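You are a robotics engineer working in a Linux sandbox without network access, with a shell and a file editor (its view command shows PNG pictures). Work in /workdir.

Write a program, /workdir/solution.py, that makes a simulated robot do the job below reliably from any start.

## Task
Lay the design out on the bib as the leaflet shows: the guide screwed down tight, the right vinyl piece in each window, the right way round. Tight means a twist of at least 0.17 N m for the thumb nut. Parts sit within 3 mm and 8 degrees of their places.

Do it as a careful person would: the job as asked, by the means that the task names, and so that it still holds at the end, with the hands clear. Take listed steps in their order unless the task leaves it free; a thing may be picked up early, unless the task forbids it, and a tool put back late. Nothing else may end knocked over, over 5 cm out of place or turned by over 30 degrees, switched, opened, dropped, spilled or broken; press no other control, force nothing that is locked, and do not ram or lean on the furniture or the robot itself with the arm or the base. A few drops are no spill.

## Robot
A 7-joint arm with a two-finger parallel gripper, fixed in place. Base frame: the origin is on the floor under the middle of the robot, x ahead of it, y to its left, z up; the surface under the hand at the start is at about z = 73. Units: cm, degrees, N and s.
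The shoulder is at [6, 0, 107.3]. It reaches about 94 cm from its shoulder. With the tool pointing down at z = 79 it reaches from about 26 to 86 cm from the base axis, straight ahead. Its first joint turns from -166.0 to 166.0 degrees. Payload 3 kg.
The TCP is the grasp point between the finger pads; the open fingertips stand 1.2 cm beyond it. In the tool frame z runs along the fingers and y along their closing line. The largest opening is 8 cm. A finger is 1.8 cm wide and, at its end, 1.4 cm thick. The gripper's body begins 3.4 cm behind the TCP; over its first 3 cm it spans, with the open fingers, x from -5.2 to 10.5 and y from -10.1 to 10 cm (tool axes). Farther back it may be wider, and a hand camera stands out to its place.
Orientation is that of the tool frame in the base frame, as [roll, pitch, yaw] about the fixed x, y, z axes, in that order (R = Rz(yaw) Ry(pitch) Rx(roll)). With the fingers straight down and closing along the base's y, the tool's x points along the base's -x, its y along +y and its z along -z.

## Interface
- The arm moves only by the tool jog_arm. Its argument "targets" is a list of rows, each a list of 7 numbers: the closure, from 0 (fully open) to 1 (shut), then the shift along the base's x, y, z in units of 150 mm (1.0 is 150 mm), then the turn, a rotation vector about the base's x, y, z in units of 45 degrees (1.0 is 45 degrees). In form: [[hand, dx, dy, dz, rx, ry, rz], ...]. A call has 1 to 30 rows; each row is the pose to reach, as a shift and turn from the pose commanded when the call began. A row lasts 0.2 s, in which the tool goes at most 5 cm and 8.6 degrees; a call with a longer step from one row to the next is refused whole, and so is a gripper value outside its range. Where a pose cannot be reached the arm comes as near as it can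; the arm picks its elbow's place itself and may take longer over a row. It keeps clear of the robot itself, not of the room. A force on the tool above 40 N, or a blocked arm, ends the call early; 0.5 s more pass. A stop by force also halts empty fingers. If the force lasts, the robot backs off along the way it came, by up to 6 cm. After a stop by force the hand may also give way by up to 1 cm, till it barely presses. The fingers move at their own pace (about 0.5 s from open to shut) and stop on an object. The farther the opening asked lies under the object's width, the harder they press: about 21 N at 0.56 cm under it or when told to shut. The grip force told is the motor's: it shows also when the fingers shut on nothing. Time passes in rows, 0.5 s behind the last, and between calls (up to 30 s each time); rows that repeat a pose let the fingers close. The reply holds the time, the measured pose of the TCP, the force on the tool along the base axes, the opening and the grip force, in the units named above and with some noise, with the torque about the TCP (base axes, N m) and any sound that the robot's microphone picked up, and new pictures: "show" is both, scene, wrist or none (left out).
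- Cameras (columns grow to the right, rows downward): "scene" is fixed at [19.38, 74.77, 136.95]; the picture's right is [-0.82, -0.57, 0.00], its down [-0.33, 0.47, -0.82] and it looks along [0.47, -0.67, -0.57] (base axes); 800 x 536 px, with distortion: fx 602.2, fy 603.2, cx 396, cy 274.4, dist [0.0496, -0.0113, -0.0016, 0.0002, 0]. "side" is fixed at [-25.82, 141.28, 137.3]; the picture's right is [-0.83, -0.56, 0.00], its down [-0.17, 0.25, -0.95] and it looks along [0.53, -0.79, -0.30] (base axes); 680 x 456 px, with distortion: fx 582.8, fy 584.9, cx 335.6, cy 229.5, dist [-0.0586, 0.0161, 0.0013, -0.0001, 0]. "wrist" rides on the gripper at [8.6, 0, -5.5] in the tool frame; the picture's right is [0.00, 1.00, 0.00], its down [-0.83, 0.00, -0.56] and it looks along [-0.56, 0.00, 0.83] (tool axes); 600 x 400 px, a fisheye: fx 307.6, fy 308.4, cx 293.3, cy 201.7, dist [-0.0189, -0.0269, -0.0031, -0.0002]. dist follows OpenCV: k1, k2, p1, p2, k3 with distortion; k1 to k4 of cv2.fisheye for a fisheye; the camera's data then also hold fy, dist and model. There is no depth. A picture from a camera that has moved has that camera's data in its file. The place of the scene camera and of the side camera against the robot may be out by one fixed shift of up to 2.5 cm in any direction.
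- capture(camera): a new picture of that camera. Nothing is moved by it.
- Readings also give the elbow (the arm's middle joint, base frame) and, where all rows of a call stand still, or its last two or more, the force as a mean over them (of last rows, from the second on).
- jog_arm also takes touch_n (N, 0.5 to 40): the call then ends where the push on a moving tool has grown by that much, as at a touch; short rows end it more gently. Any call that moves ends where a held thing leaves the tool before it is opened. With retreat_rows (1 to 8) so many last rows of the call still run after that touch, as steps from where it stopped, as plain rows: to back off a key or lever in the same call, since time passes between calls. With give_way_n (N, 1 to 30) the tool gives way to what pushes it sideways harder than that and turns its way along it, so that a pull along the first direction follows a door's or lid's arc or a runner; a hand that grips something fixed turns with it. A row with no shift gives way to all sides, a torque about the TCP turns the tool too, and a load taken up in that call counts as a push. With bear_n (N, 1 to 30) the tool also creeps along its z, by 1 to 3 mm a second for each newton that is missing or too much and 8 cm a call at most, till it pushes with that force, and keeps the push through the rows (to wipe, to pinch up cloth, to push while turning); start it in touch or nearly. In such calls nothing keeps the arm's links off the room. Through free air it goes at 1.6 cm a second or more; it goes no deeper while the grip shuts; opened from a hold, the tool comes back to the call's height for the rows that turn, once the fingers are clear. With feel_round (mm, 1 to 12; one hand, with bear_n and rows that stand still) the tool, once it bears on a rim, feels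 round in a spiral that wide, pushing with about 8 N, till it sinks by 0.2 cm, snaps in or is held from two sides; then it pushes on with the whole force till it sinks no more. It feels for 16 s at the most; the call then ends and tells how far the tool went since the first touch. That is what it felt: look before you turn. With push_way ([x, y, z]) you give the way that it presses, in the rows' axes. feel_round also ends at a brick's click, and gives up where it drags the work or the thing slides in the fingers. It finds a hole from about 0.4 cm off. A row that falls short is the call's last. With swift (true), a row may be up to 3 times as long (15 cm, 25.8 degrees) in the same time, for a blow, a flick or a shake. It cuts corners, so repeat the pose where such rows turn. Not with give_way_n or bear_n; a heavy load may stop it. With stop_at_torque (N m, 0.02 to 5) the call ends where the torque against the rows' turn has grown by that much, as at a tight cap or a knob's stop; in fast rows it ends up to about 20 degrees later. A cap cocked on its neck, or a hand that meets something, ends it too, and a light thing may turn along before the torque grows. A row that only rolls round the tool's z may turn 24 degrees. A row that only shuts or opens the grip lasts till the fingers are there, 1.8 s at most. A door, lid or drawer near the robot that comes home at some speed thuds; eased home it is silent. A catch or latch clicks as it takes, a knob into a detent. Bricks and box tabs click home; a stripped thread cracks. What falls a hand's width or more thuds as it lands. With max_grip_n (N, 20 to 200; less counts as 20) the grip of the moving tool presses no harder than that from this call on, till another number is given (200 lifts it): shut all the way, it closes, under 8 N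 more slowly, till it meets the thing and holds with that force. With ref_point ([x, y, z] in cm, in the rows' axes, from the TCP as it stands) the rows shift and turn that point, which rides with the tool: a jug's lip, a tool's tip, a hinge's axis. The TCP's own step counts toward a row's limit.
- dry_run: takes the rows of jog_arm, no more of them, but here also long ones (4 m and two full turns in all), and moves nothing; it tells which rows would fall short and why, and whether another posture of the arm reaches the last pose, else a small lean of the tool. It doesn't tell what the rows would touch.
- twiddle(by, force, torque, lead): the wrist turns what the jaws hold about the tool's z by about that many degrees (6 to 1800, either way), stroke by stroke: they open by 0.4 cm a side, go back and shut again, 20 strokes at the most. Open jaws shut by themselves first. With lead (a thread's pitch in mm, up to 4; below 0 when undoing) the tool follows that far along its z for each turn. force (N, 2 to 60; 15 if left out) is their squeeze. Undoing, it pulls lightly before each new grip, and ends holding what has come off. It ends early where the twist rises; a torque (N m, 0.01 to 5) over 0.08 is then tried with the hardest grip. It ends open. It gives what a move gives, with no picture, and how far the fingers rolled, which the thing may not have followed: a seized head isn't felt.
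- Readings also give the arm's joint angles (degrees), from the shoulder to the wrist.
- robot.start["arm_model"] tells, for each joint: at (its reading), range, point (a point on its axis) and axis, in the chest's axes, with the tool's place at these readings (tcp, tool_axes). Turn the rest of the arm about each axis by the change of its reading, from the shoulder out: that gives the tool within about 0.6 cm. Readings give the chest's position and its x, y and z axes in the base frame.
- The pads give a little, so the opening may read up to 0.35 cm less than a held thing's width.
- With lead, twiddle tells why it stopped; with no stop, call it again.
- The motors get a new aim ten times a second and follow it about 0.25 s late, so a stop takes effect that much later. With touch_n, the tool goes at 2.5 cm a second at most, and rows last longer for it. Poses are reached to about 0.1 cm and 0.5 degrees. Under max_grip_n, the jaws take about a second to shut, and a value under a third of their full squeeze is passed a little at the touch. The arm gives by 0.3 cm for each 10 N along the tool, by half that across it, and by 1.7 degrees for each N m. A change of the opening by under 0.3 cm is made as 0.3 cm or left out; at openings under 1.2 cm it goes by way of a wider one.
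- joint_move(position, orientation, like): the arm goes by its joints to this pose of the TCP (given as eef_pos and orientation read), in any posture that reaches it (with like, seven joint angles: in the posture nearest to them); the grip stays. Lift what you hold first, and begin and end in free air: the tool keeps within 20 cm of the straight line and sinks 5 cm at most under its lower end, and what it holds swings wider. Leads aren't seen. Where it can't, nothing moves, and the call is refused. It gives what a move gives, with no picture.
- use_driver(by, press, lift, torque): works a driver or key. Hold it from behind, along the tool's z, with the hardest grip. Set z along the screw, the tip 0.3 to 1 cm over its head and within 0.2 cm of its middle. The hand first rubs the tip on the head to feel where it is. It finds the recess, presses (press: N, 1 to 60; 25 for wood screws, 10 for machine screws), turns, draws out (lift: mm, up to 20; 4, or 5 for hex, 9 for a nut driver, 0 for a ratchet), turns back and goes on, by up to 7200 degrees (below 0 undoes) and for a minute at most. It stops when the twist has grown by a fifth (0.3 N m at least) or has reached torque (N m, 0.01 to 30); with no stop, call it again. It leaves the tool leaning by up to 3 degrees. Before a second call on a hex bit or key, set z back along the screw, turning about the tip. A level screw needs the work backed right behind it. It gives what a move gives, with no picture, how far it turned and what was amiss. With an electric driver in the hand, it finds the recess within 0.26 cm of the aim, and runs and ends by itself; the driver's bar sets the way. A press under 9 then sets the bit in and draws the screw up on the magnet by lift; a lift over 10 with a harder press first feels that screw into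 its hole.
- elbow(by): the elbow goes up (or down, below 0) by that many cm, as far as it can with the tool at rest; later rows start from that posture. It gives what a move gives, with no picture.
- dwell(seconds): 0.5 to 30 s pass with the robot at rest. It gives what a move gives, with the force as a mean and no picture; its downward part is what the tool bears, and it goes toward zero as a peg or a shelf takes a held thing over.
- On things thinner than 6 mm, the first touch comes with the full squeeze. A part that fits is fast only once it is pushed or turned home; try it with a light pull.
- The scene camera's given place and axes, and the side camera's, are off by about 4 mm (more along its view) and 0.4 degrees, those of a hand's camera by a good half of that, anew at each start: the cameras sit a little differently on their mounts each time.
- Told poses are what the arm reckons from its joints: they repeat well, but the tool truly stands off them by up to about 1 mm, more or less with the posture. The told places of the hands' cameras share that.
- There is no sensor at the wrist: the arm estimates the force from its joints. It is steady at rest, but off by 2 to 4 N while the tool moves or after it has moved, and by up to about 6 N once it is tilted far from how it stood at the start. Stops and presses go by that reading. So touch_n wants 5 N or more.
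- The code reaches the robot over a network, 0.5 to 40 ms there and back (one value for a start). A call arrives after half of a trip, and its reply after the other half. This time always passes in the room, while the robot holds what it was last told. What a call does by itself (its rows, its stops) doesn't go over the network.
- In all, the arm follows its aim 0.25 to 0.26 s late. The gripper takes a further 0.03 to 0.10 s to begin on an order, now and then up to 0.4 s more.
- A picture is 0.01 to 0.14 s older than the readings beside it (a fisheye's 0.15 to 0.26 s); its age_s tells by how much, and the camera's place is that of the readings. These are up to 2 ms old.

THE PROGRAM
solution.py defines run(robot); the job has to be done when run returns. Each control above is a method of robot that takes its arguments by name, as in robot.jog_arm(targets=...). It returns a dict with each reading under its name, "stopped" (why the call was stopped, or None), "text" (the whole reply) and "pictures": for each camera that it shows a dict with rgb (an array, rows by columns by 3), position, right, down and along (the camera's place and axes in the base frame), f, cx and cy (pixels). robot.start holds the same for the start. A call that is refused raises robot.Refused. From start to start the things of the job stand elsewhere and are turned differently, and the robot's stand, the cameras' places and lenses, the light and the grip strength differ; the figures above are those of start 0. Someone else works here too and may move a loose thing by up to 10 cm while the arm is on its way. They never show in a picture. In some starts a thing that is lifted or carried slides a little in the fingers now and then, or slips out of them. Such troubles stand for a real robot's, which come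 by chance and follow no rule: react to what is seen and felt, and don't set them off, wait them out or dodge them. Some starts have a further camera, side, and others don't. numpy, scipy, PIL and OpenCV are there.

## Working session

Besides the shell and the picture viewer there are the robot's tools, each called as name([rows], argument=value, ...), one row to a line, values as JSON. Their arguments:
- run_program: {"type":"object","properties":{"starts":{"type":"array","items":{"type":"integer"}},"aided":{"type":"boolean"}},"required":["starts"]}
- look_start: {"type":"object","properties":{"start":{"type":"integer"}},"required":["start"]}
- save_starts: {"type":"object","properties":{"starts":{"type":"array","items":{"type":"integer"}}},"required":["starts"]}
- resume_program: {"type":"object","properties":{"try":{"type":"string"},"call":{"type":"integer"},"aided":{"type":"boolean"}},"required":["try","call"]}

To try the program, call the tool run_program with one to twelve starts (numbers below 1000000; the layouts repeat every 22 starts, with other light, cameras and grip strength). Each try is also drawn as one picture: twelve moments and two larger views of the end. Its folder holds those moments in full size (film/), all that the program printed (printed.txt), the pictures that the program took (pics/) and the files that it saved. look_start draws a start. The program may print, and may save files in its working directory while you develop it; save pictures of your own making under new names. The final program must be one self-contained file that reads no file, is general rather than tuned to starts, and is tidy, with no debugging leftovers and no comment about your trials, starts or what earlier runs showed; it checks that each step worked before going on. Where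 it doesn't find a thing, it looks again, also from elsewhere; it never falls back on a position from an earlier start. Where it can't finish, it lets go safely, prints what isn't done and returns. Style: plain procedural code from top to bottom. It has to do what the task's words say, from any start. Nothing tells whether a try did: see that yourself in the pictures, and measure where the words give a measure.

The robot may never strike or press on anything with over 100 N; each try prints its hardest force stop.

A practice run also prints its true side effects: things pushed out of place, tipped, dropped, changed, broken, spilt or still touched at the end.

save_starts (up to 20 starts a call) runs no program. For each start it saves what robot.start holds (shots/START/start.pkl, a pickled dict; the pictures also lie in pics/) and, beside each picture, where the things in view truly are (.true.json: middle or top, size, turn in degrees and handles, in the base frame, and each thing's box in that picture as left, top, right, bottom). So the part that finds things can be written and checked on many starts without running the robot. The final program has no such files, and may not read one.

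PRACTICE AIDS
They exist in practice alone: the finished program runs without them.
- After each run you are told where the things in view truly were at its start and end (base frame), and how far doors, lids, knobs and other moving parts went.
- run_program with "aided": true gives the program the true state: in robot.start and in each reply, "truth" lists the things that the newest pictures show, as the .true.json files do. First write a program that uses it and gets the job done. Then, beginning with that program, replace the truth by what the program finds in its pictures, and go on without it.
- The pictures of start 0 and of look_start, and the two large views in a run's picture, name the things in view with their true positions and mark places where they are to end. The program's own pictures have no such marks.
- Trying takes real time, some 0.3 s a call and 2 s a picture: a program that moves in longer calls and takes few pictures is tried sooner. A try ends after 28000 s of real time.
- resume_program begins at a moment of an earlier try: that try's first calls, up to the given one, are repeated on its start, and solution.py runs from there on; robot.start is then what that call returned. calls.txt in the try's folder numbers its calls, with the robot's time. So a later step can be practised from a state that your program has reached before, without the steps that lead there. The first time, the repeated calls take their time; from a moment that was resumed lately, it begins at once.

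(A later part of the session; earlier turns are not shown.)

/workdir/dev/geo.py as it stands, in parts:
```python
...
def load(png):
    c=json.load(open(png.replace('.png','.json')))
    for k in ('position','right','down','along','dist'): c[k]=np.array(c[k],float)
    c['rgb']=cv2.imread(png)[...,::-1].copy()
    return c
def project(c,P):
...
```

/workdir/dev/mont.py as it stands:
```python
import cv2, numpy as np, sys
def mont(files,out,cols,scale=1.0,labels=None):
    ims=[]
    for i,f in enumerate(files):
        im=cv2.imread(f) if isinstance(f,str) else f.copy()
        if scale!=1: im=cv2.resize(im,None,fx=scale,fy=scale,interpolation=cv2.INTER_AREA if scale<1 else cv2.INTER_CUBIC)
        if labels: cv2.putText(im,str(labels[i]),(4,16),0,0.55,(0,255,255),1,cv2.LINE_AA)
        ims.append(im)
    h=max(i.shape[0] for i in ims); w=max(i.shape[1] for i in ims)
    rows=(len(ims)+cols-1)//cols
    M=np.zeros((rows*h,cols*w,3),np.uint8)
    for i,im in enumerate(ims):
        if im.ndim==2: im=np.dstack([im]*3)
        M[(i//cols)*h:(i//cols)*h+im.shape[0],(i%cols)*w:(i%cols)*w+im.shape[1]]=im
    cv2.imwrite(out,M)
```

View /workdir/dev/a.png

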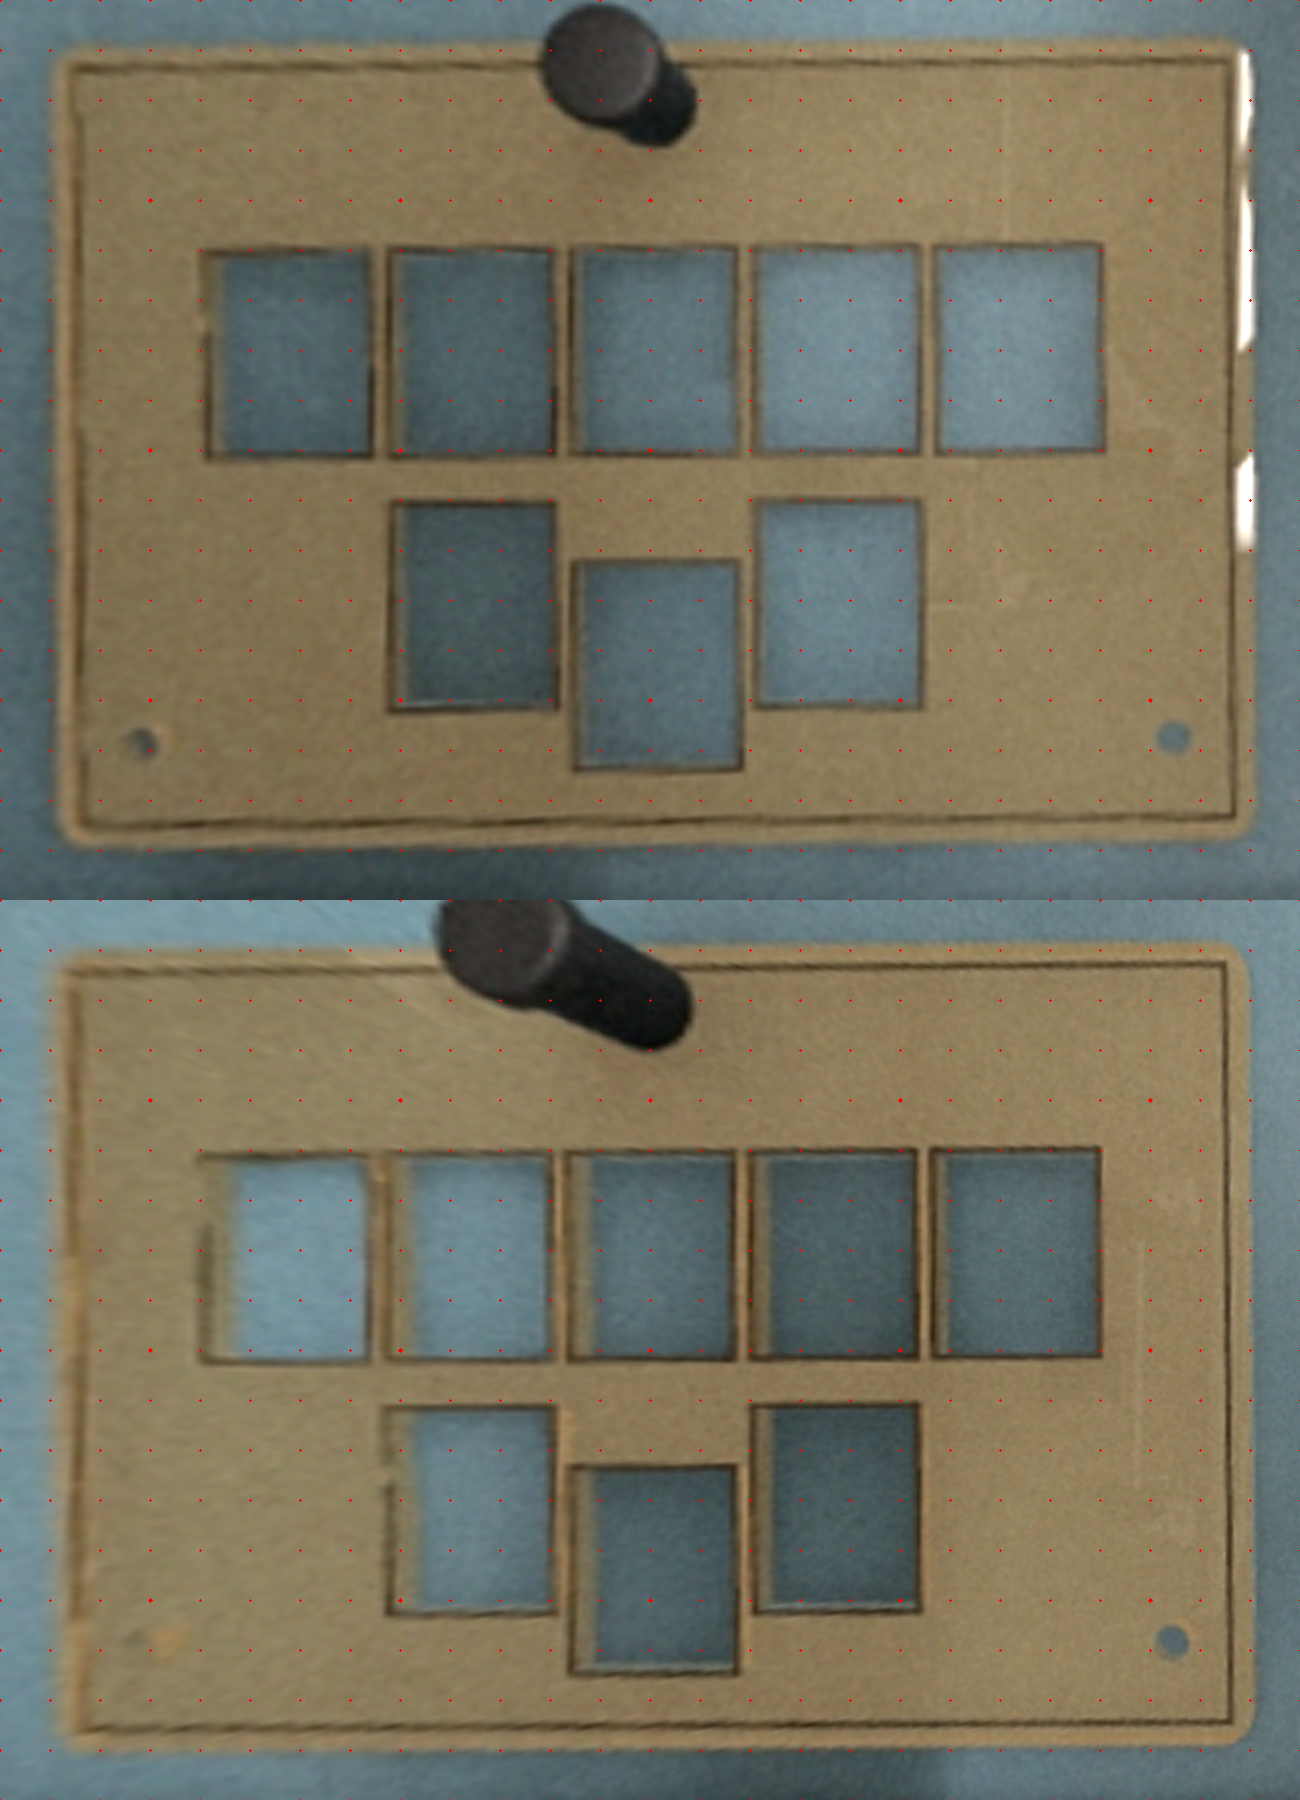

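View /workdir/dev/b.png

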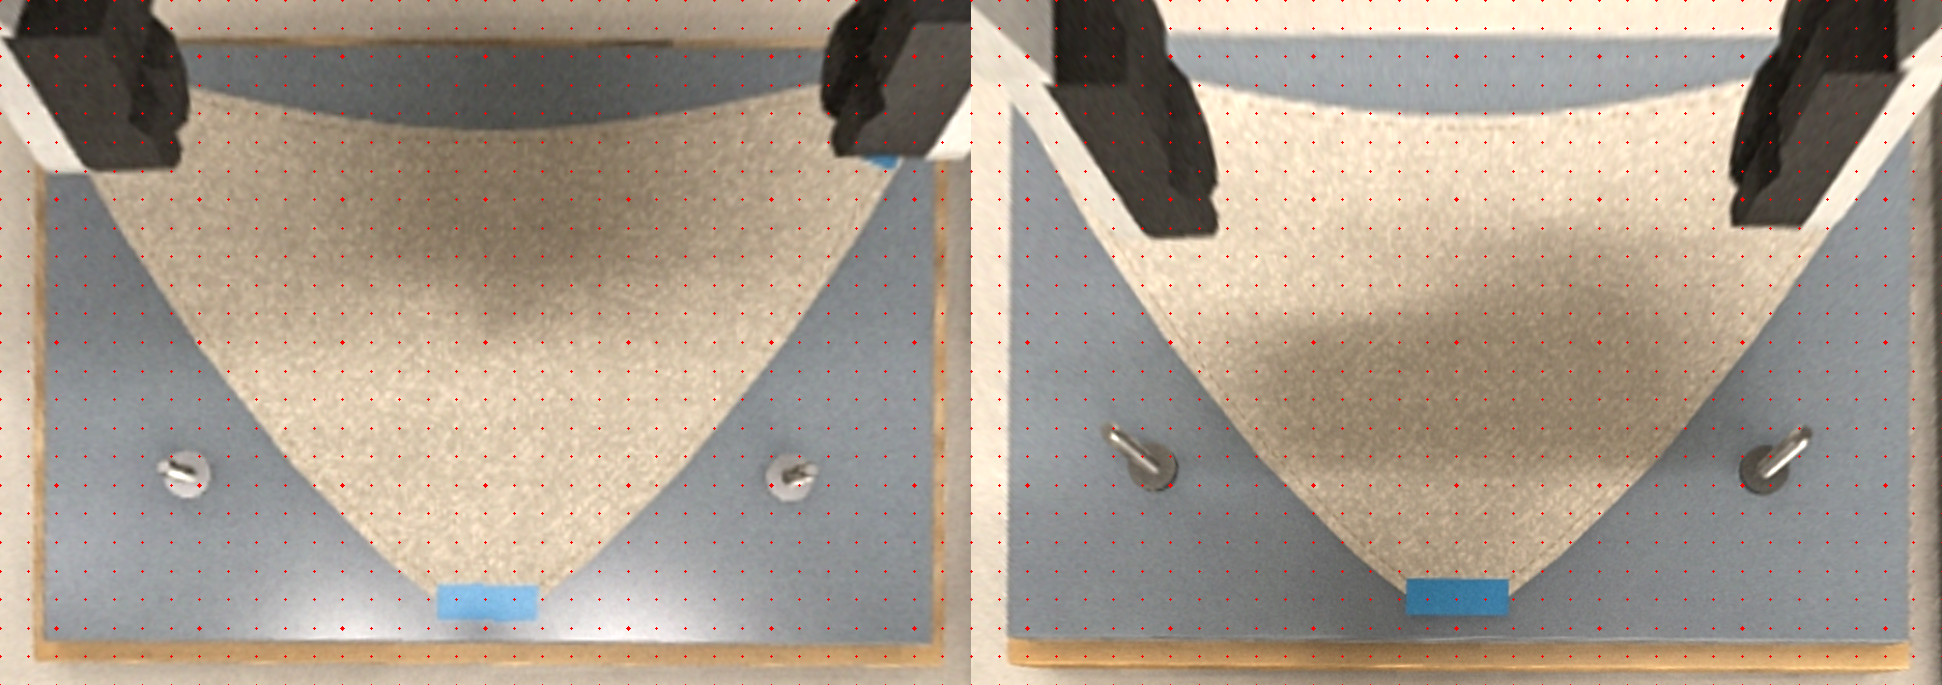

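```bash
cd /workdir; python3 -c "
import pickle
for s in (0,1,5,10,18,22,44):
    st=pickle.load(open(f'shots/{s}/start.pkl','rb')); m=st['arm_model']; w=st['pictures']['wrist']
    print(s,m['point'][0],m['range'][6],w['f'],w['fy'],w['cx'],w['cy'],w['dist'],w['rgb'].shape,w['model'], st['pictures']['scene']['rgb'].shape)
    from scipy.spatial.transform import Rotation as R
    import numpy as np
    Rt=R.from_euler('xyz',st['orientation'],degrees=True).as_matrix()
    print('   ',(Rt.T@(w['position']-st['eef_pos'])).round(2),(Rt.T@w['along']).round(3),(Rt.T@w['right']).round(3))
"
cat > dev/xlib.py <<'E'
import numpy as np, pickle
from scipy.spatial.transform import Rotation as Rot
def R_of(yaw,tilt=0,roll=0):
    return Rot.from_euler('z',yaw,degrees=True)*Rot.from_euler('y',-tilt,degrees=True)*Rot.from_euler('x',roll,degrees=True)*Rot.from_euler('xyz',[180,0,180],degrees=True)
S={}
def init(robot):
    S['robot']=robot; S['r']=robot.start; S['hand']=0; S['log']=[]
def cur():
    return np.array(S['r']['eef_pos']),Rot.from_euler('xyz',S['r']['orientation'],degrees=True)
def brief(r):
    return ' | '.join(l for l in r['text'].split('\n') if not l.startswith(('chest','elbow','joints allow')))
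def go(p=None,R=None,hand=None,step=3.5,rstep=8,hold=2,quiet=False,**kw):
    robot=S['robot']
    if hand is not None: S['hand']=hand
    if p is None: p=cur()[0]
    if R is None: R=cur()[1]
    p=np.array(p,float)
    for it in range(8):
        p0,R0=cur()
        d=p-p0; rv=(R*R0.inv()).as_rotvec(degrees=True)
        n=int(max(1,np.ceil(np.linalg.norm(d)/step),np.ceil(np.linalg.norm(rv)/rstep)))
        m=min(n,30-hold)
        rows=[[float(S['hand']),*map(float,d*k/n/15),*map(float,rv*k/n/45)] for k in range(1,m+1)]
        S['r']=r=robot.jog_arm(targets=rows+[rows[-1]]*hold,**kw)
        if m==n or r['stopped']: break
    if not quiet: print('go',p.round(2),brief(r))
    return r
def grip(w,n=4,**kw):
    S['hand']=1-w/8
    S['r']=r=S['robot'].jog_arm(targets=[[S['hand'],0,0,0,0,0,0]]*n,**kw); print('grip',w,brief(r)); return r
def snap(cam='wrist',tag=''):
    r=S['robot'].capture(camera=cam)
    S['log'].append(dict(tag=tag,cam=cam,pic=r['pictures'][cam],read={k:v for k,v in S['r'].items() if k not in('pictures',)},truth=r.get('truth')))
    pickle.dump(S['log'],open('log.pkl','wb'))
    return r
def look(p,R,hand=None,tag=''):
    go(p,R,hand,quiet=True); return snap(tag=tag)
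def truth(r,name):
    return [t for t in r['truth'] if name in t['name']]
def dry(p,R):
    p0,R0=cur(); d=np.array(p)-p0; rv=(R*R0.inv()).as_rotvec(degrees=True)
    return S['robot'].dry_run(targets=[[0,*map(float,d/15),*map(float,rv/45)]])
E
cat > dev/x1.py <<'E'
def run(robot):
    init(robot)
    print(robot.start['truth'])
    go([63,14,90],R_of(0))
    for x in (84,85,86,87):
        r=dry([x,0,75.5],R_of(0)); print(x,r['text'])
    print(r.keys())
    for t in (10,20,30):
        for x in (86,88,90,92,94):
            r=dry([x,0,75.5],R_of(0,t)); print(t,x,r['text'])
    look([67.5,13.7,78.5],R_of(0),tag='stud')
    look([64.5,13.7,78.5],R_of(0),tag='stud')
    look([63.5,17.7,78.5],R_of(90),tag='stud')
    look([63.5,14,78.5],R_of(90),tag='stud')
    go([62,28.6,85],R_of(0))
    look([62,28.6,77],R_of(0),tag='nut')
    look([58.1,28.6,77],R_of(0),tag='nut')
    go([58.1,28.6,83],R_of(0))
    look([69.3,34.1,79],R_of(0),tag='knob')
    look([69.3,34.1,79],R_of(-90),tag='knob')
    go([60,28.6,88],R_of(0))
    go([45,-12,88],R_of(0))
    for yaw in (-44,46,136):
        a=np.radians(yaw)
        look([42+4*np.cos(a),-12.1+4*np.sin(a),77.5],R_of(yaw),tag='U')
    go([45,-5,85],R_of(0))
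    for w in (8,4,2,1,0):
        grip(w); snap(tag=f'w{w}')
    c=robot.start['pictures']['scene']
    p=c['position']+c['along']*27+c['down']*3
    print(p)
    go([40,30,110],R_of(20))
    go(p,R_of(125-90,0))
    snap('scene'); grip(2); snap('scene')
    go(p,R_of(125,0))
    snap('scene'); grip(0); snap('scene');grip(8); snap('scene')
E
cat dev/xlib.py dev/x1.py > solution.py
```

```text
0 [6.0, 0.0, 0.0] [-209.0, 119.0] 307.6 308.4 293.3 201.7 [-0.0189 -0.0269 -0.0031 -0.0002] (400, 600, 3) fisheye (536, 800, 3)
    [ 8.56  0.11 -5.58] [-0.562  0.002  0.828] [ 0.003  1.    -0.   ]
1 [6.0, 0.0, 0.0] [-209.0, 119.0] 307.6 308.4 293.3 201.7 [-0.0189 -0.0269 -0.0031 -0.0002] (400, 600, 3) fisheye (536, 800, 3)
    [ 8.5   0.04 -5.55] [-0.564  0.001  0.826] [-0.     1.    -0.001]
5 [6.0, 0.0, 0.0] [-209.0, 119.0] 307.6 308.4 293.3 201.7 [-0.0189 -0.0269 -0.0031 -0.0002] (400, 600, 3) fisheye (536, 800, 3)
    [ 8.57  0.07 -5.56] [-0.561 -0.     0.828] [-0.  1.  0.]
10 [6.0, 0.0, 0.0] [-209.0, 119.0] 307.6 308.4 293.3 201.7 [-0.0189 -0.0269 -0.0031 -0.0002] (400, 600, 3) fisheye (536, 800, 3)
    [ 8.51  0.1  -5.57] [-0.563  0.002  0.826] [ 0.001  1.    -0.002]
18 [6.0, 0.0, 0.0] [-209.0, 119.0] 307.6 308.4 293.3 201.7 [-0.0189 -0.0269 -0.0031 -0.0002] (400, 600, 3) fisheye (536, 800, 3)
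    [ 8.59 -0.03 -5.52] [-0.562  0.     0.827] [-0.  1. -0.]
22 [6.0, 0.0, 0.0] [-209.0, 119.0] 307.6 308.4 293.3 201.7 [-0.0189 -0.0269 -0.0031 -0.0002] (400, 600, 3) fisheye (536, 800, 3)
    [ 8.51  0.08 -5.57] [-0.563  0.001  0.827] [ 0.  1. -0.]
44 [6.0, 0.0, 0.0] [-209.0, 119.0] 307.6 308.4 293.3 201.7 [-0.0189 -0.0269 -0.0031 -0.0002] (400, 600, 3) fisheye (536, 800, 3)
    [ 8.65 -0.06 -5.58] [-0.562  0.001  0.827] [ 0.001  1.    -0.   ]
```

run_program(starts=[0], aided=true)

```text
start 0: the program ran to its end; ended at 66 s after 68 calls; force stops 0; side effects: none; picture: runs/005_start0/film.png
truly, at the start (base frame, cm): pressing jig middle [67.9, 3.4, 75.0], turned -91.0 degrees; vinyl letter middle [61.5, -17.6, 74.5], turned 168.0 degrees; vinyl letter middle [42.0, -12.1, 74.0], turned -134.0 degrees; vinyl heart motif middle [70.6, -19.9, 74.5], turned -15.0 degrees; vinyl letter middle [82.1, -22.9, 74.5], turned 95.0 degrees; vinyl letter middle [81.6, -35.6, 74.5], turned 39.0 degrees; vinyl diamond motif middle [75.2, -28.4, 74.5], turned 53.0 degrees; vinyl letter middle [82.6, -29.6, 74.5], turned 63.0 degrees; vinyl flower motif middle [67.0, -27.1, 74.5], turned -177.0 degrees; placement guide middle [69.3, 40.9, 75.0], turned -179.0 degrees; thumb nut middle [58.1, 28.6, 74.2], turned 43.0 degrees; thumb nut middle [81.7, 28.6, 74.2], turned -94.0 degrees; vinyl star motif middle [59.2, -28.0, 74.5], turned -98.0 degrees; transfer tray middle [70.0, -28.0, 73.6], turned -90.0 degrees; vinyl ring motif middle [66.4, -35.2, 74.5], turned -85.0 degrees
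truly, at the end (base frame, cm): pressing jig middle [67.9, 3.4, 75.0], turned -91.0 degrees; vinyl letter middle [61.5, -17.6, 74.5], turned 168.0 degrees; vinyl letter middle [42.0, -12.1, 74.0], turned -134.0 degrees; vinyl heart motif middle [70.6, -19.9, 74.5], turned -15.0 degrees; vinyl letter middle [82.1, -22.9, 74.5], turned 95.0 degrees; vinyl letter middle [81.6, -35.6, 74.5], turned 39.0 degrees; vinyl diamond motif middle [75.2, -28.4, 74.5], turned 53.0 degrees; vinyl letter middle [82.6, -29.6, 74.5], turned 63.0 degrees; vinyl flower motif middle [67.0, -27.1, 74.5], turned -177.0 degrees; placement guide middle [69.3, 40.9, 75.0], turned -179.0 degrees; thumb nut middle [58.1, 28.6, 74.2], turned 43.0 degrees; thumb nut middle [81.7, 28.6, 74.2], turned -94.0 degrees
| mean force: [-1.81, -0.06, -0.68] | moment: [0.17, -0.05, 0.03] | grip_width: 2.0 | finger_force: 0.0 | joint angles: [-18.9, 1.8, 11.4, 157.5, -1.4, 20.7, -6.1]
grip 1 clock: 49.6 | eef_pos: [44.99, -5.01, 84.92] | orientation: [-179.9, 0.0, 179.8] | ft_force: [-1.8, -0.1, -0.6] | mean force: [-1.82, -0.04, -0.7] | moment: [0.18, -0.06, 0.03] | grip_width: 1.0 | finger_force: 0.0 | joint angles: [-18.9, 1.8, 11.4, 157.5, -1.4, 20.7, -6.1]
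grip 0 clock: 51.2 | eef_pos: [44.99, -5.01, 84.92] | orientation: [-179.9, 0.0, 179.8] | ft_force: [-1.9, 0.0, -0.7] | mean force: [-1.82, -0.03, -0.71] | moment: [0.18, -0.07, 0.03] | grip_width: 0.0 | finger_force: 16.4 | joint angles: [-18.9, 1.8, 11.4, 157.5, -1.4, 20.7, -6.1]
[ 31.0356  57.9778 119.0577]
go [ 40.  30. 110.] clock: 54.7 | eef_pos: [39.99, 29.94, 110.08] | orientation: [179.9, 0.0, -160.1] | ft_force: [-2.7, 1.4, -0.8] | mean force: [-2.42, 1.31, -0.47] | moment: [0.02, -0.21, -0.04] | grip_width: 0.0 | finger_force: 16.7 | joint angles: [6.6, -20.9, 31.7, 133.0, 12.0, 65.5, 11.7]
go [ 31.04  57.98 119.06] clock: 57.4 | eef_pos: [31.07, 58.06, 119.05] | orientation: [-179.8, 0.0, -144.6] | ft_force: [-1.7, -1.9, 1.3] | mean force: [-1.93, -0.5, 1.53] | moment: [0.3, -0.07, -0.06] | grip_width: 0.0 | finger_force: 16.5 | joint angles: [25.9, 19.0, 49.8, 83.0, -14.6, 84.7, 40.1]
grip 2 clock: 59.0 | eef_pos: [31.07, 58.05, 119.06] | orientation: [-179.8, 0.0, -144.6] | ft_force: [-1.8, -1.9, 1.3] | mean force: [-1.73, -1.9, 1.34] | moment: [0.29, -0.07, -0.05] | grip_width: 2.0 | finger_force: 0.1 | joint angles: [25.9, 19.0, 49.8, 83.0, -14.6, 84.7, 40.1]
go [ 31.04  57.98 119.06] clock: 62.4 | eef_pos: [31.04, 57.97, 118.98] | orientation: [179.8, -0.2, -55.1] | ft_force: [-1.7, 0.8, 2.4] | mean force: [-1.45, 0.36, 1.38] | moment: [0.01, 0.09, 0.06] | grip_width: 2.0 | finger_force: 0.2 | joint angles: [15.6, 25.2, 65.6, 82.7, -22.8, 86.8, -44.6]
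grip 0 clock: 63.9 | eef_pos: [31.03, 57.97, 118.99] | orientation: [179.8, -0.1, -55.1] | ft_force: [-1.7, 0.8, 2.4] | mean force: [-1.68, 0.78, 2.41] | moment: [0.01, 0.08, 0.05] | grip_width: 0.0 | finger_force: 17.3 | joint angles: [15.6, 25.2, 65.6, 82.7, -22.8, 86.8, -44.6]
grip 8 clock: 65.7 | eef_pos: [31.03, 57.97, 118.99] | orientation: [179.8, -0.2, -55.1] | ft_force: [-1.7, 0.8, 2.4] | mean force: [-1.69, 0.76, 2.44] | moment: [0.02, 0.08, 0.05] | grip_width: 8.0 | finger_force: 0.1 | joint angles: [15.6, 25.2, 65.6, 82.7, -22.8, 86.8, -44.6]
```

```bash
cd /workdir; ls runs/005_start0; head -c 6500 runs/005_start0/printed.txt | tail -n +2 | cut -c1-330 | grep -v '^go' ; cd dev; python3 -c "
from mont import *
import pickle
L=pickle.load(open('../runs/005_start0/log.pkl','rb'))
w=[l for l in L if l['cam']=='wrist']
mont([np.clip(l['pic']['rgb'][...,::-1]*1.4,0,255).astype(np.uint8) for l in w[:12]],'a.png',3,1,[l['tag'] for l in w])
s=[l['pic']['rgb'][100:450,200:600,::-1] for l in L if l['cam']=='scene']
mont(s,'b.png',3,1.6)
"
```

```text
calls.txt
film
film.png
log.pkl
pics
printed.txt
solution.py
84 every row is in reach
85 every row is in reach
86 every row is in reach
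87 would fall short: row 1 (row 1: the arm is stretched; short by 1.3 cm and 0.0 degrees; no clear posture reaches the last pose from here; it does with the tool turned by [0.0, -30.0, 0.0] degrees about the base axes)
dict_keys(['stopped', 'text', 'would fall short', 'truth', 'pictures'])
10 86 every row is in reach
10 88 every row is in reach
10 90 would fall short: row 1 (row 1: the arm is stretched; short by 1.2 cm and 0.0 degrees; no clear posture reaches the last pose from here)
10 92 would fall short: row 1 (row 1: the arm is stretched; short by 3.7 cm and 1.0 degrees; no clear posture reaches the last pose from here)
10 94 would fall short: row 1 (row 1: the arm is stretched; short by 6.0 cm and 1.0 degrees; no clear posture reaches the last pose from here)
20 86 every row is in reach
20 88 every row is in reach
20 90 every row is in reach
20 92 would fall short: row 1 (row 1: the arm is stretched; short by 0.5 cm and 0.0 degrees; no clear posture reaches the last pose from here)
20 94 would fall short: row 1 (row 1: the arm is stretched; short by 3.0 cm and 2.0 degrees; no clear posture reaches the last pose from here)
30 86 every row is in reach
30 88 every row is in reach
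30 90 every row is in reach
30 92 every row is in reach
30 94 would fall short: row 1 (row 1: the arm is stretched; short by 0.5 cm and 0.0 degrees; no clear posture reaches the last pose from here)
grip 8 clock: 45.0 | eef_pos: [44.99, -5.01, 84.92] | orientation: [-179.9, 0.0, 179.8] | ft_force: [-1.8, -0.1, -0.7] | mean force: [-1.81, -0.08, -0.67] | moment: [0.19, -0.06, 0.03] | grip_width: 8.0 | finger_force: 0.0 | joint angles: [-18.9, 1.8, 11.4, 157.5, -1.4, 20.7, -6.1]
grip 4 clock: 46.5 | eef_pos: [44.99, -5.01, 84.92] | orientation: [-179.9, 0.0, 179.8] | ft_force: [-1.9, -0.1, -0.7] | mean force: [-1.81, -0.07, -0.67] | moment: [0.17, -0.07, 0.03] | grip_width: 4.0 | finger_force: 0.1 | joint angles: [-18.9, 1.8, 11.4, 157.5, -1.4, 20.7, -6.1]
grip 2 clock: 48.0 | eef_pos: [44.99, -5.01, 84.92] | orientation: [-179.9, 0.0, 179.8] | ft_force: [-1.8, -0.1, -0.7] | mean force: [-1.81, -0.06, -0.68] | moment: [0.17, -0.05, 0.03] | grip_width: 2.0 | finger_force: 0.0 | joint angles: [-18.9, 1.8, 11.4, 157.5, -1.4, 20.7, -6.1]
grip 1 clock: 49.6 | eef_pos: [44.99, -5.01, 84.92] | orientation: [-179.9, 0.0, 179.8] | ft_force: [-1.8, -0.1, -0.6] | mean force: [-1.82, -0.04, -0.7] | moment: [0.18, -0.06, 0.03] | grip_width: 1.0 | finger_force: 0.0 | joint angles: [-18.9, 1.8, 11.4, 157.5, -1.4, 20.7, -6.1]
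grip 0 clock: 51.2 | eef_pos: [44.99, -5.01, 84.92] | orientation: [-179.9, 0.0, 179.8] | ft_
```

View /workdir/dev/a.png

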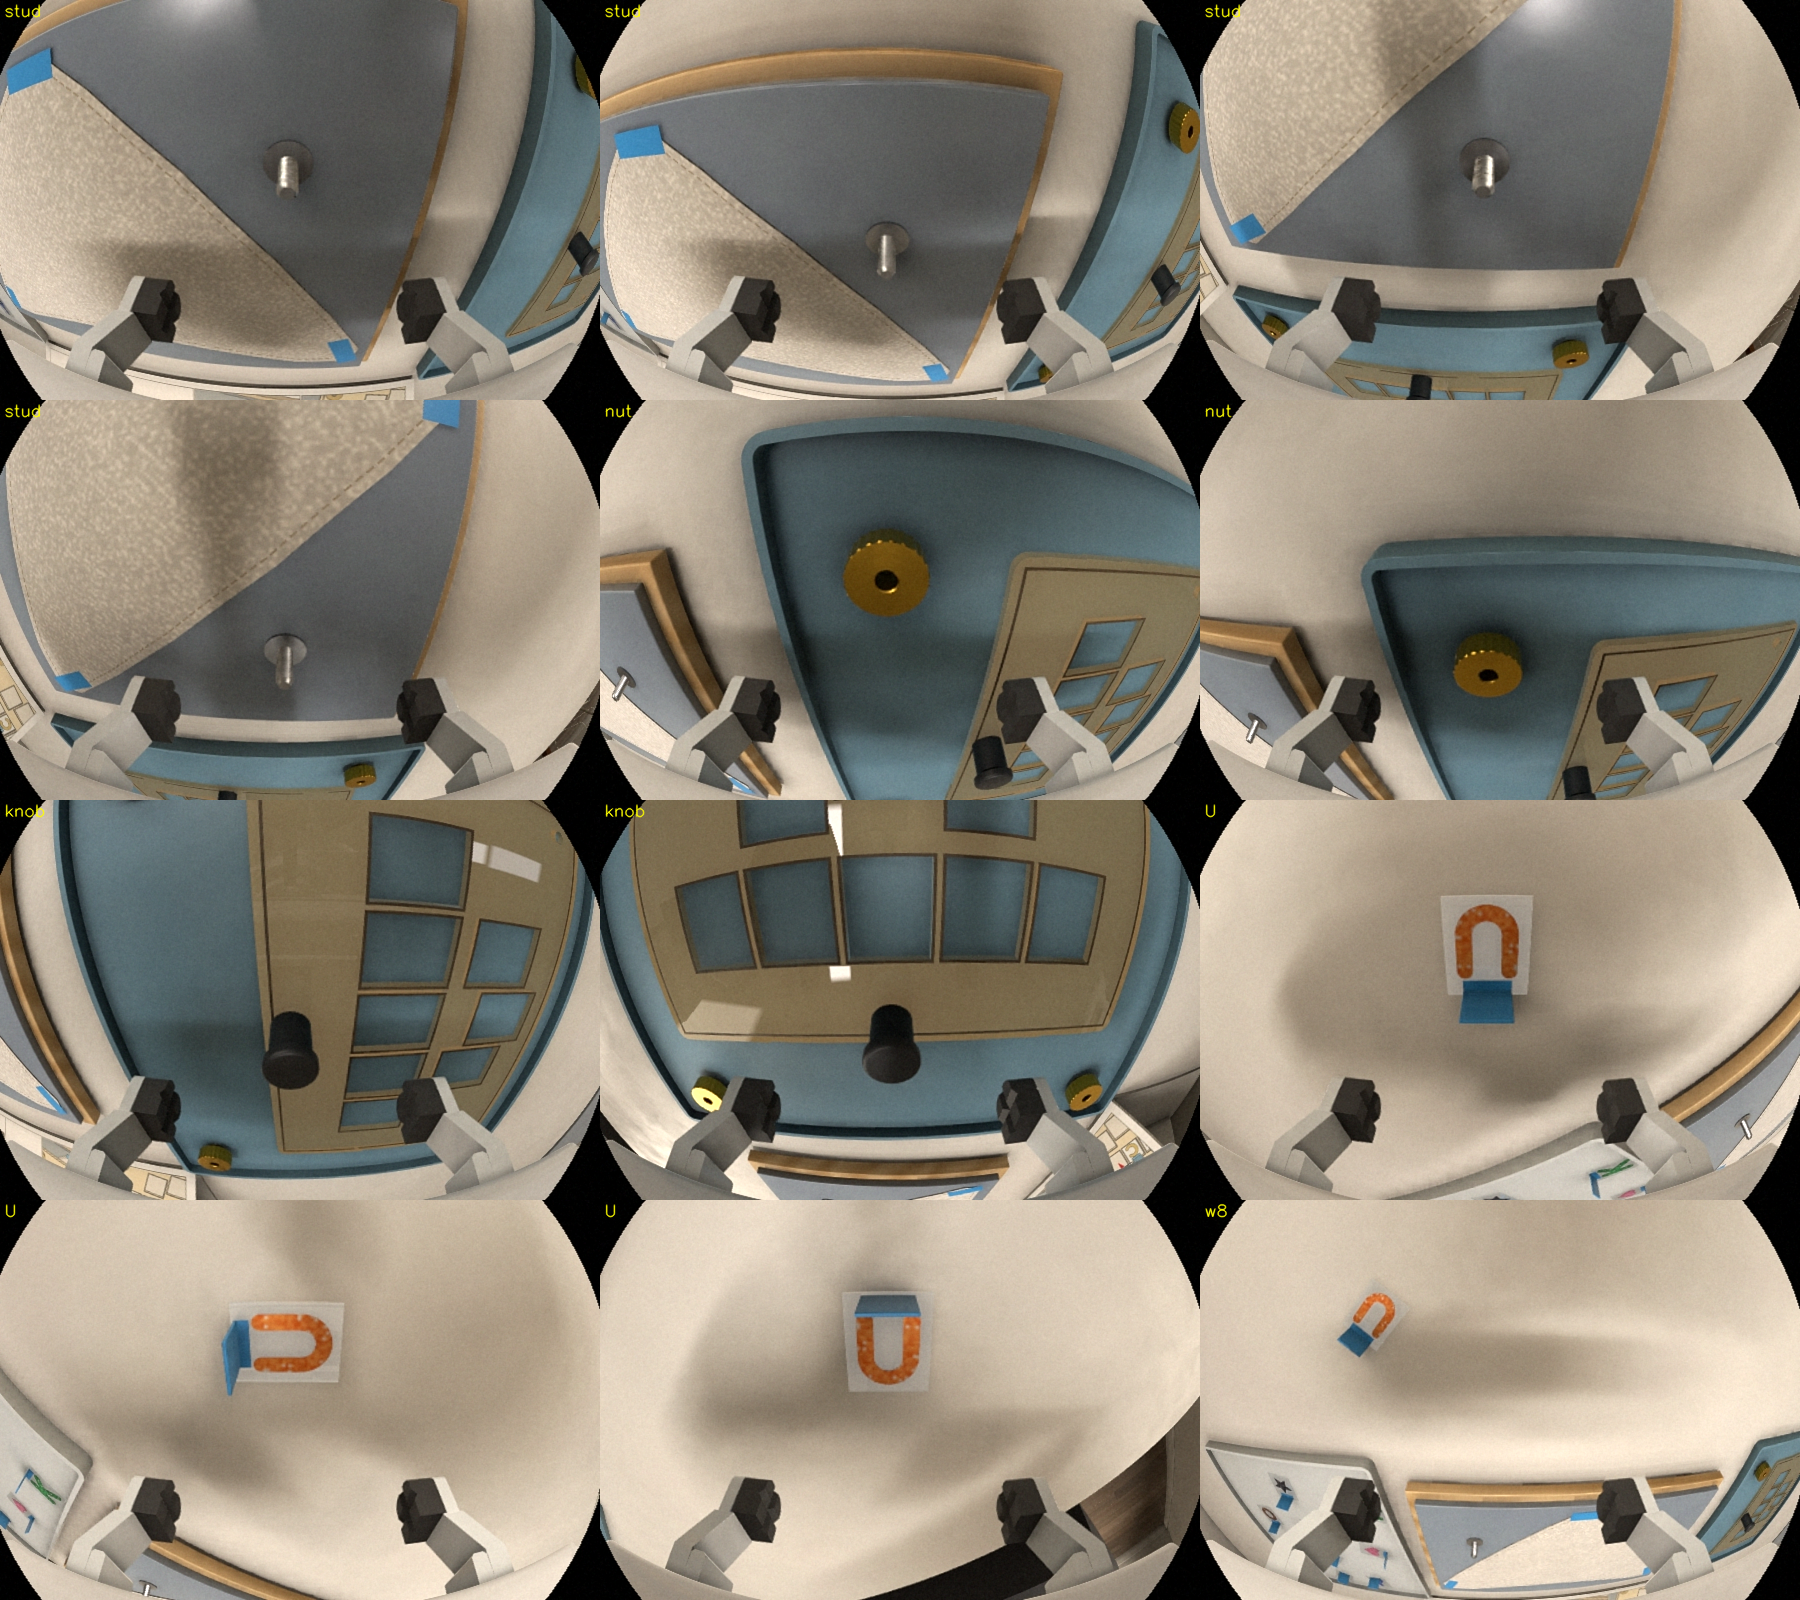

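View /workdir/dev/b.png

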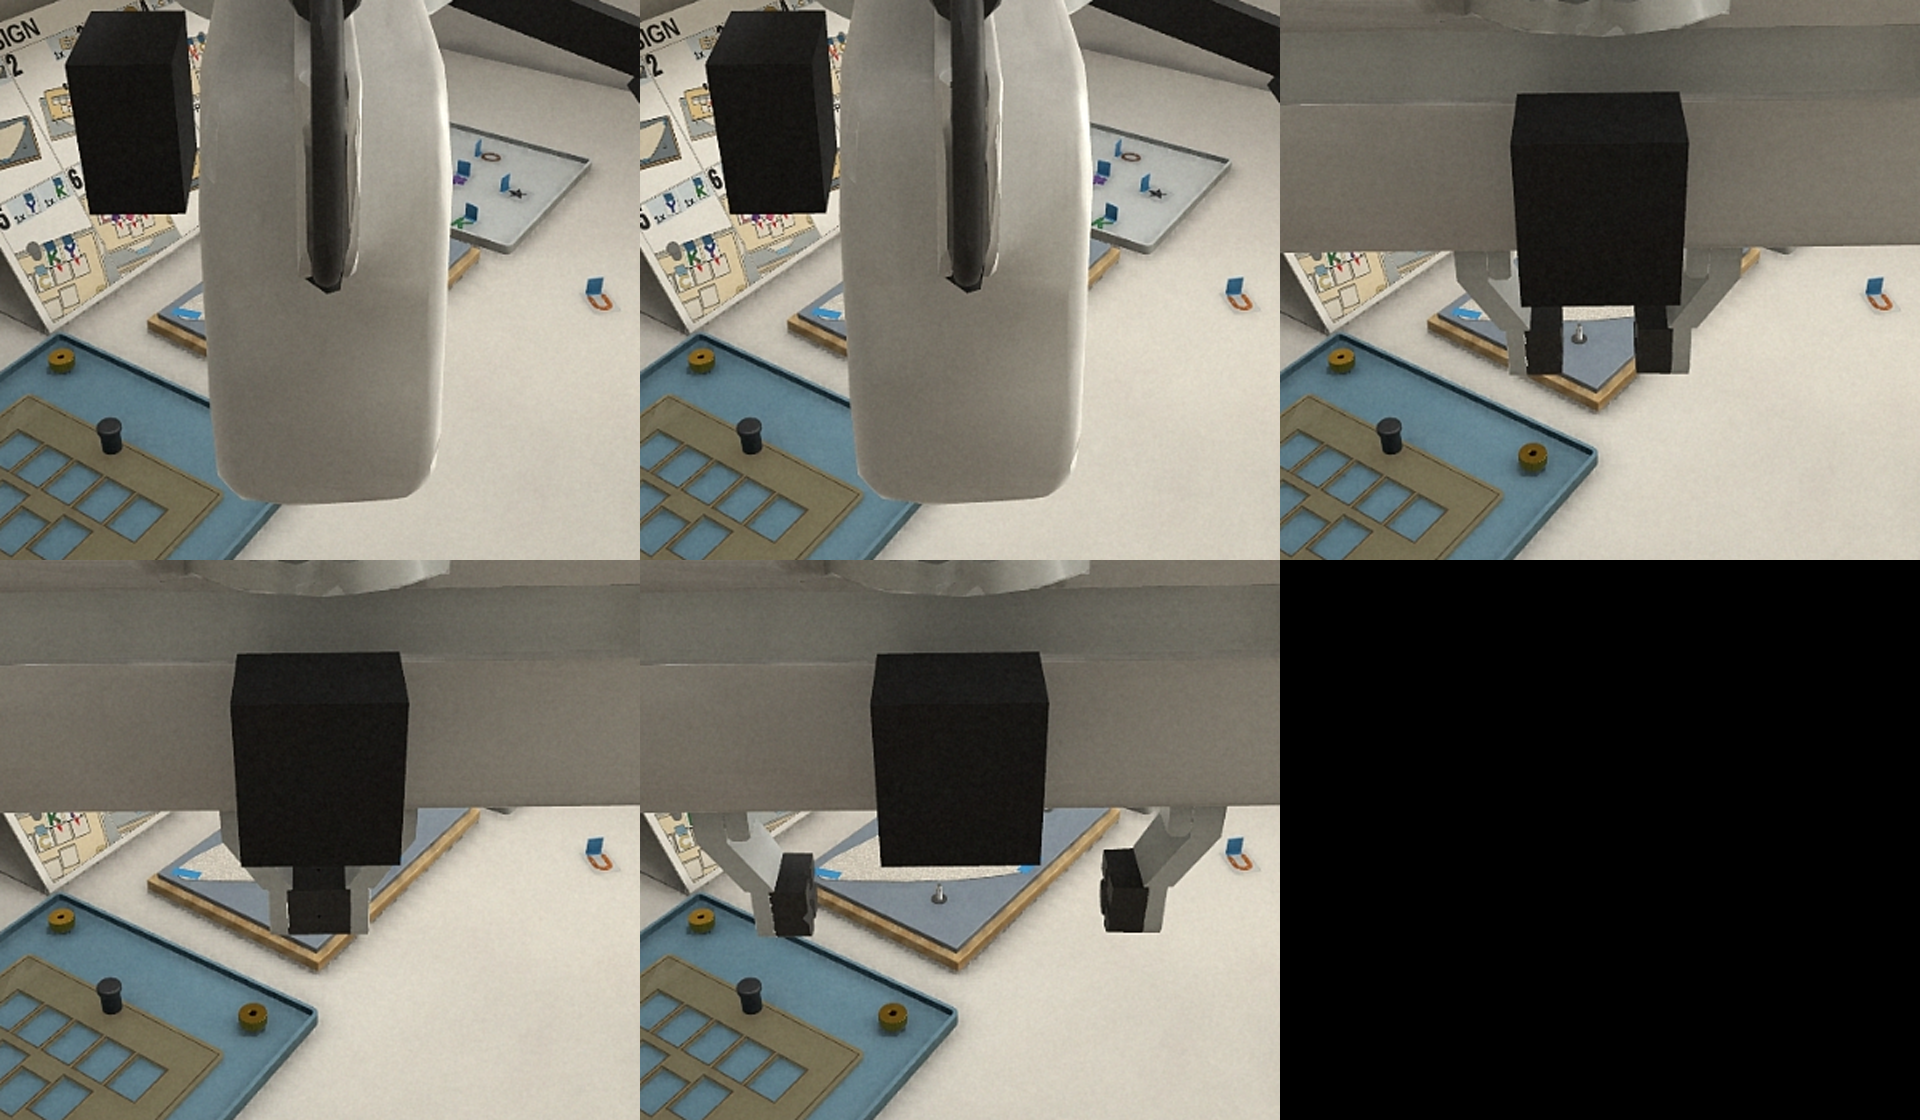

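```bash
cd /workdir/dev; cat > f1.py <<'E'
from geo import *
from mont import mont
from scipy.spatial.transform import Rotation as R
ims=[];labs=[]
for s in list(range(24))+[44]:
    st=pickle.load(open(f'../shots/{s}/start.pkl','rb')); w=st['pictures']['wrist']
    Rt=R.from_euler('xyz',st['orientation'],degrees=True).as_matrix(); p=np.array(st['eef_pos'])
    uv=project(w,p+np.array([[0.9,-5.4,1.0],[0.9,5.4,1.0]])@Rt.T)
    a=np.hstack([cv2.getRectSubPix(w['rgb'],(64,64),c) for c in ((150,300),(430,300))])[...,::-1]
    a=cv2.resize(np.clip(a*1.6,0,255).astype(np.uint8),None,fx=3,fy=3,interpolation=cv2.INTER_CUBIC)
    for (u,v),c,o in zip(uv,((150,300),(430,300)),(0,64)):
        cv2.circle(a,(int((u-c[0]+32+o)*3),int((v-c[1]+32)*3)),2,(0,0,255),-1)
    for o in (0,64): cv2.drawMarker(a,((32+o)*3,30),(0,255,0),0,10)
    ims.append(a);labs.append(s)
    print(s,(Rt.T@(w['position']-p)).round(2),(Rt.T@w['along']).round(3),uv.round(1).ravel())
mont(ims,'a.png',5,1,labs)
E
python3 f1.py
```

```text
0 [ 8.56  0.11 -5.58] [-0.562  0.002  0.828] [138.7 275.4 441.5 276.5]
1 [ 8.5   0.04 -5.55] [-0.564  0.001  0.826] [139.9 274.7 444.3 274.7]
2 [ 8.54 -0.06 -5.54] [-0.562  0.     0.827] [142.6 276.3 446.5 276.1]
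3 [ 8.5  -0.04 -5.57] [-0.562  0.001  0.827] [142.  275.  446.1 274.8]
4 [ 8.48  0.04 -5.56] [-0.561  0.001  0.828] [139.9 275.3 444.5 274.8]
5 [ 8.57  0.07 -5.56] [-0.561 -0.     0.828] [140.3 276.6 443.4 276.9]
6 [ 8.54 -0.1  -5.57] [-0.561  0.     0.828] [144.1 276.4 447.4 275.4]
7 [ 8.58 -0.06 -5.51] [-0.561  0.001  0.828] [142.8 277.9 446.5 277.6]
8 [ 8.64 -0.02 -5.57] [-0.562  0.001  0.827] [142.8 277.3 444.3 277.5]
9 [ 8.6   0.08 -5.55] [-0.562  0.001  0.827] [140.  277.1 442.6 277.1]
10 [ 8.51  0.1  -5.57] [-0.563  0.002  0.826] [138.5 274.6 442.4 274.9]
11 [ 8.53 -0.1  -5.53] [-0.562 -0.     0.827] [143.6 276.5 447.8 276. ]
12 [ 8.63 -0.04 -5.57] [-0.561 -0.001  0.828] [143.4 277.6 445.2 277.9]
13 [ 8.52 -0.03 -5.55] [-0.564  0.001  0.826] [142.  275.4 446.1 274.9]
14 [ 8.65  0.03 -5.57] [-0.562  0.001  0.827] [141.5 277.7 442.9 278.1]
15 [ 8.49  0.05 -5.56] [-0.562 -0.     0.827] [140.  275.  444.5 274.9]
16 [ 8.53  0.07 -5.57] [-0.563  0.001  0.827] [139.4 275.  443.  275.5]
17 [ 8.47 -0.03 -5.6 ] [-0.562 -0.001  0.827] [142.2 274.1 446.3 273.6]
18 [ 8.59 -0.03 -5.52] [-0.562  0.     0.827] [142.3 277.6 445.7 277.3]
19 [ 8.63  0.08 -5.58] [-0.561  0.001  0.828] [140.3 277.4 441.9 277.5]
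20 [ 8.57  0.09 -5.55] [-0.562 -0.001  0.827] [139.8 276.6 443.1 277.2]
21 [ 8.54 -0.04 -5.55] [-0.562 -0.     0.827] [142.6 276.1 446.2 276.2]
22 [ 8.51  0.08 -5.57] [-0.563  0.001  0.827] [139.3 274.8 443.3 275.2]
23 [ 8.55  0.04 -5.55] [-0.563  0.002  0.827] [140.2 276.  443.7 276. ]
44 [ 8.65 -0.06 -5.58] [-0.562  0.001  0.827] [143.7 277.6 444.9 277.6]
```

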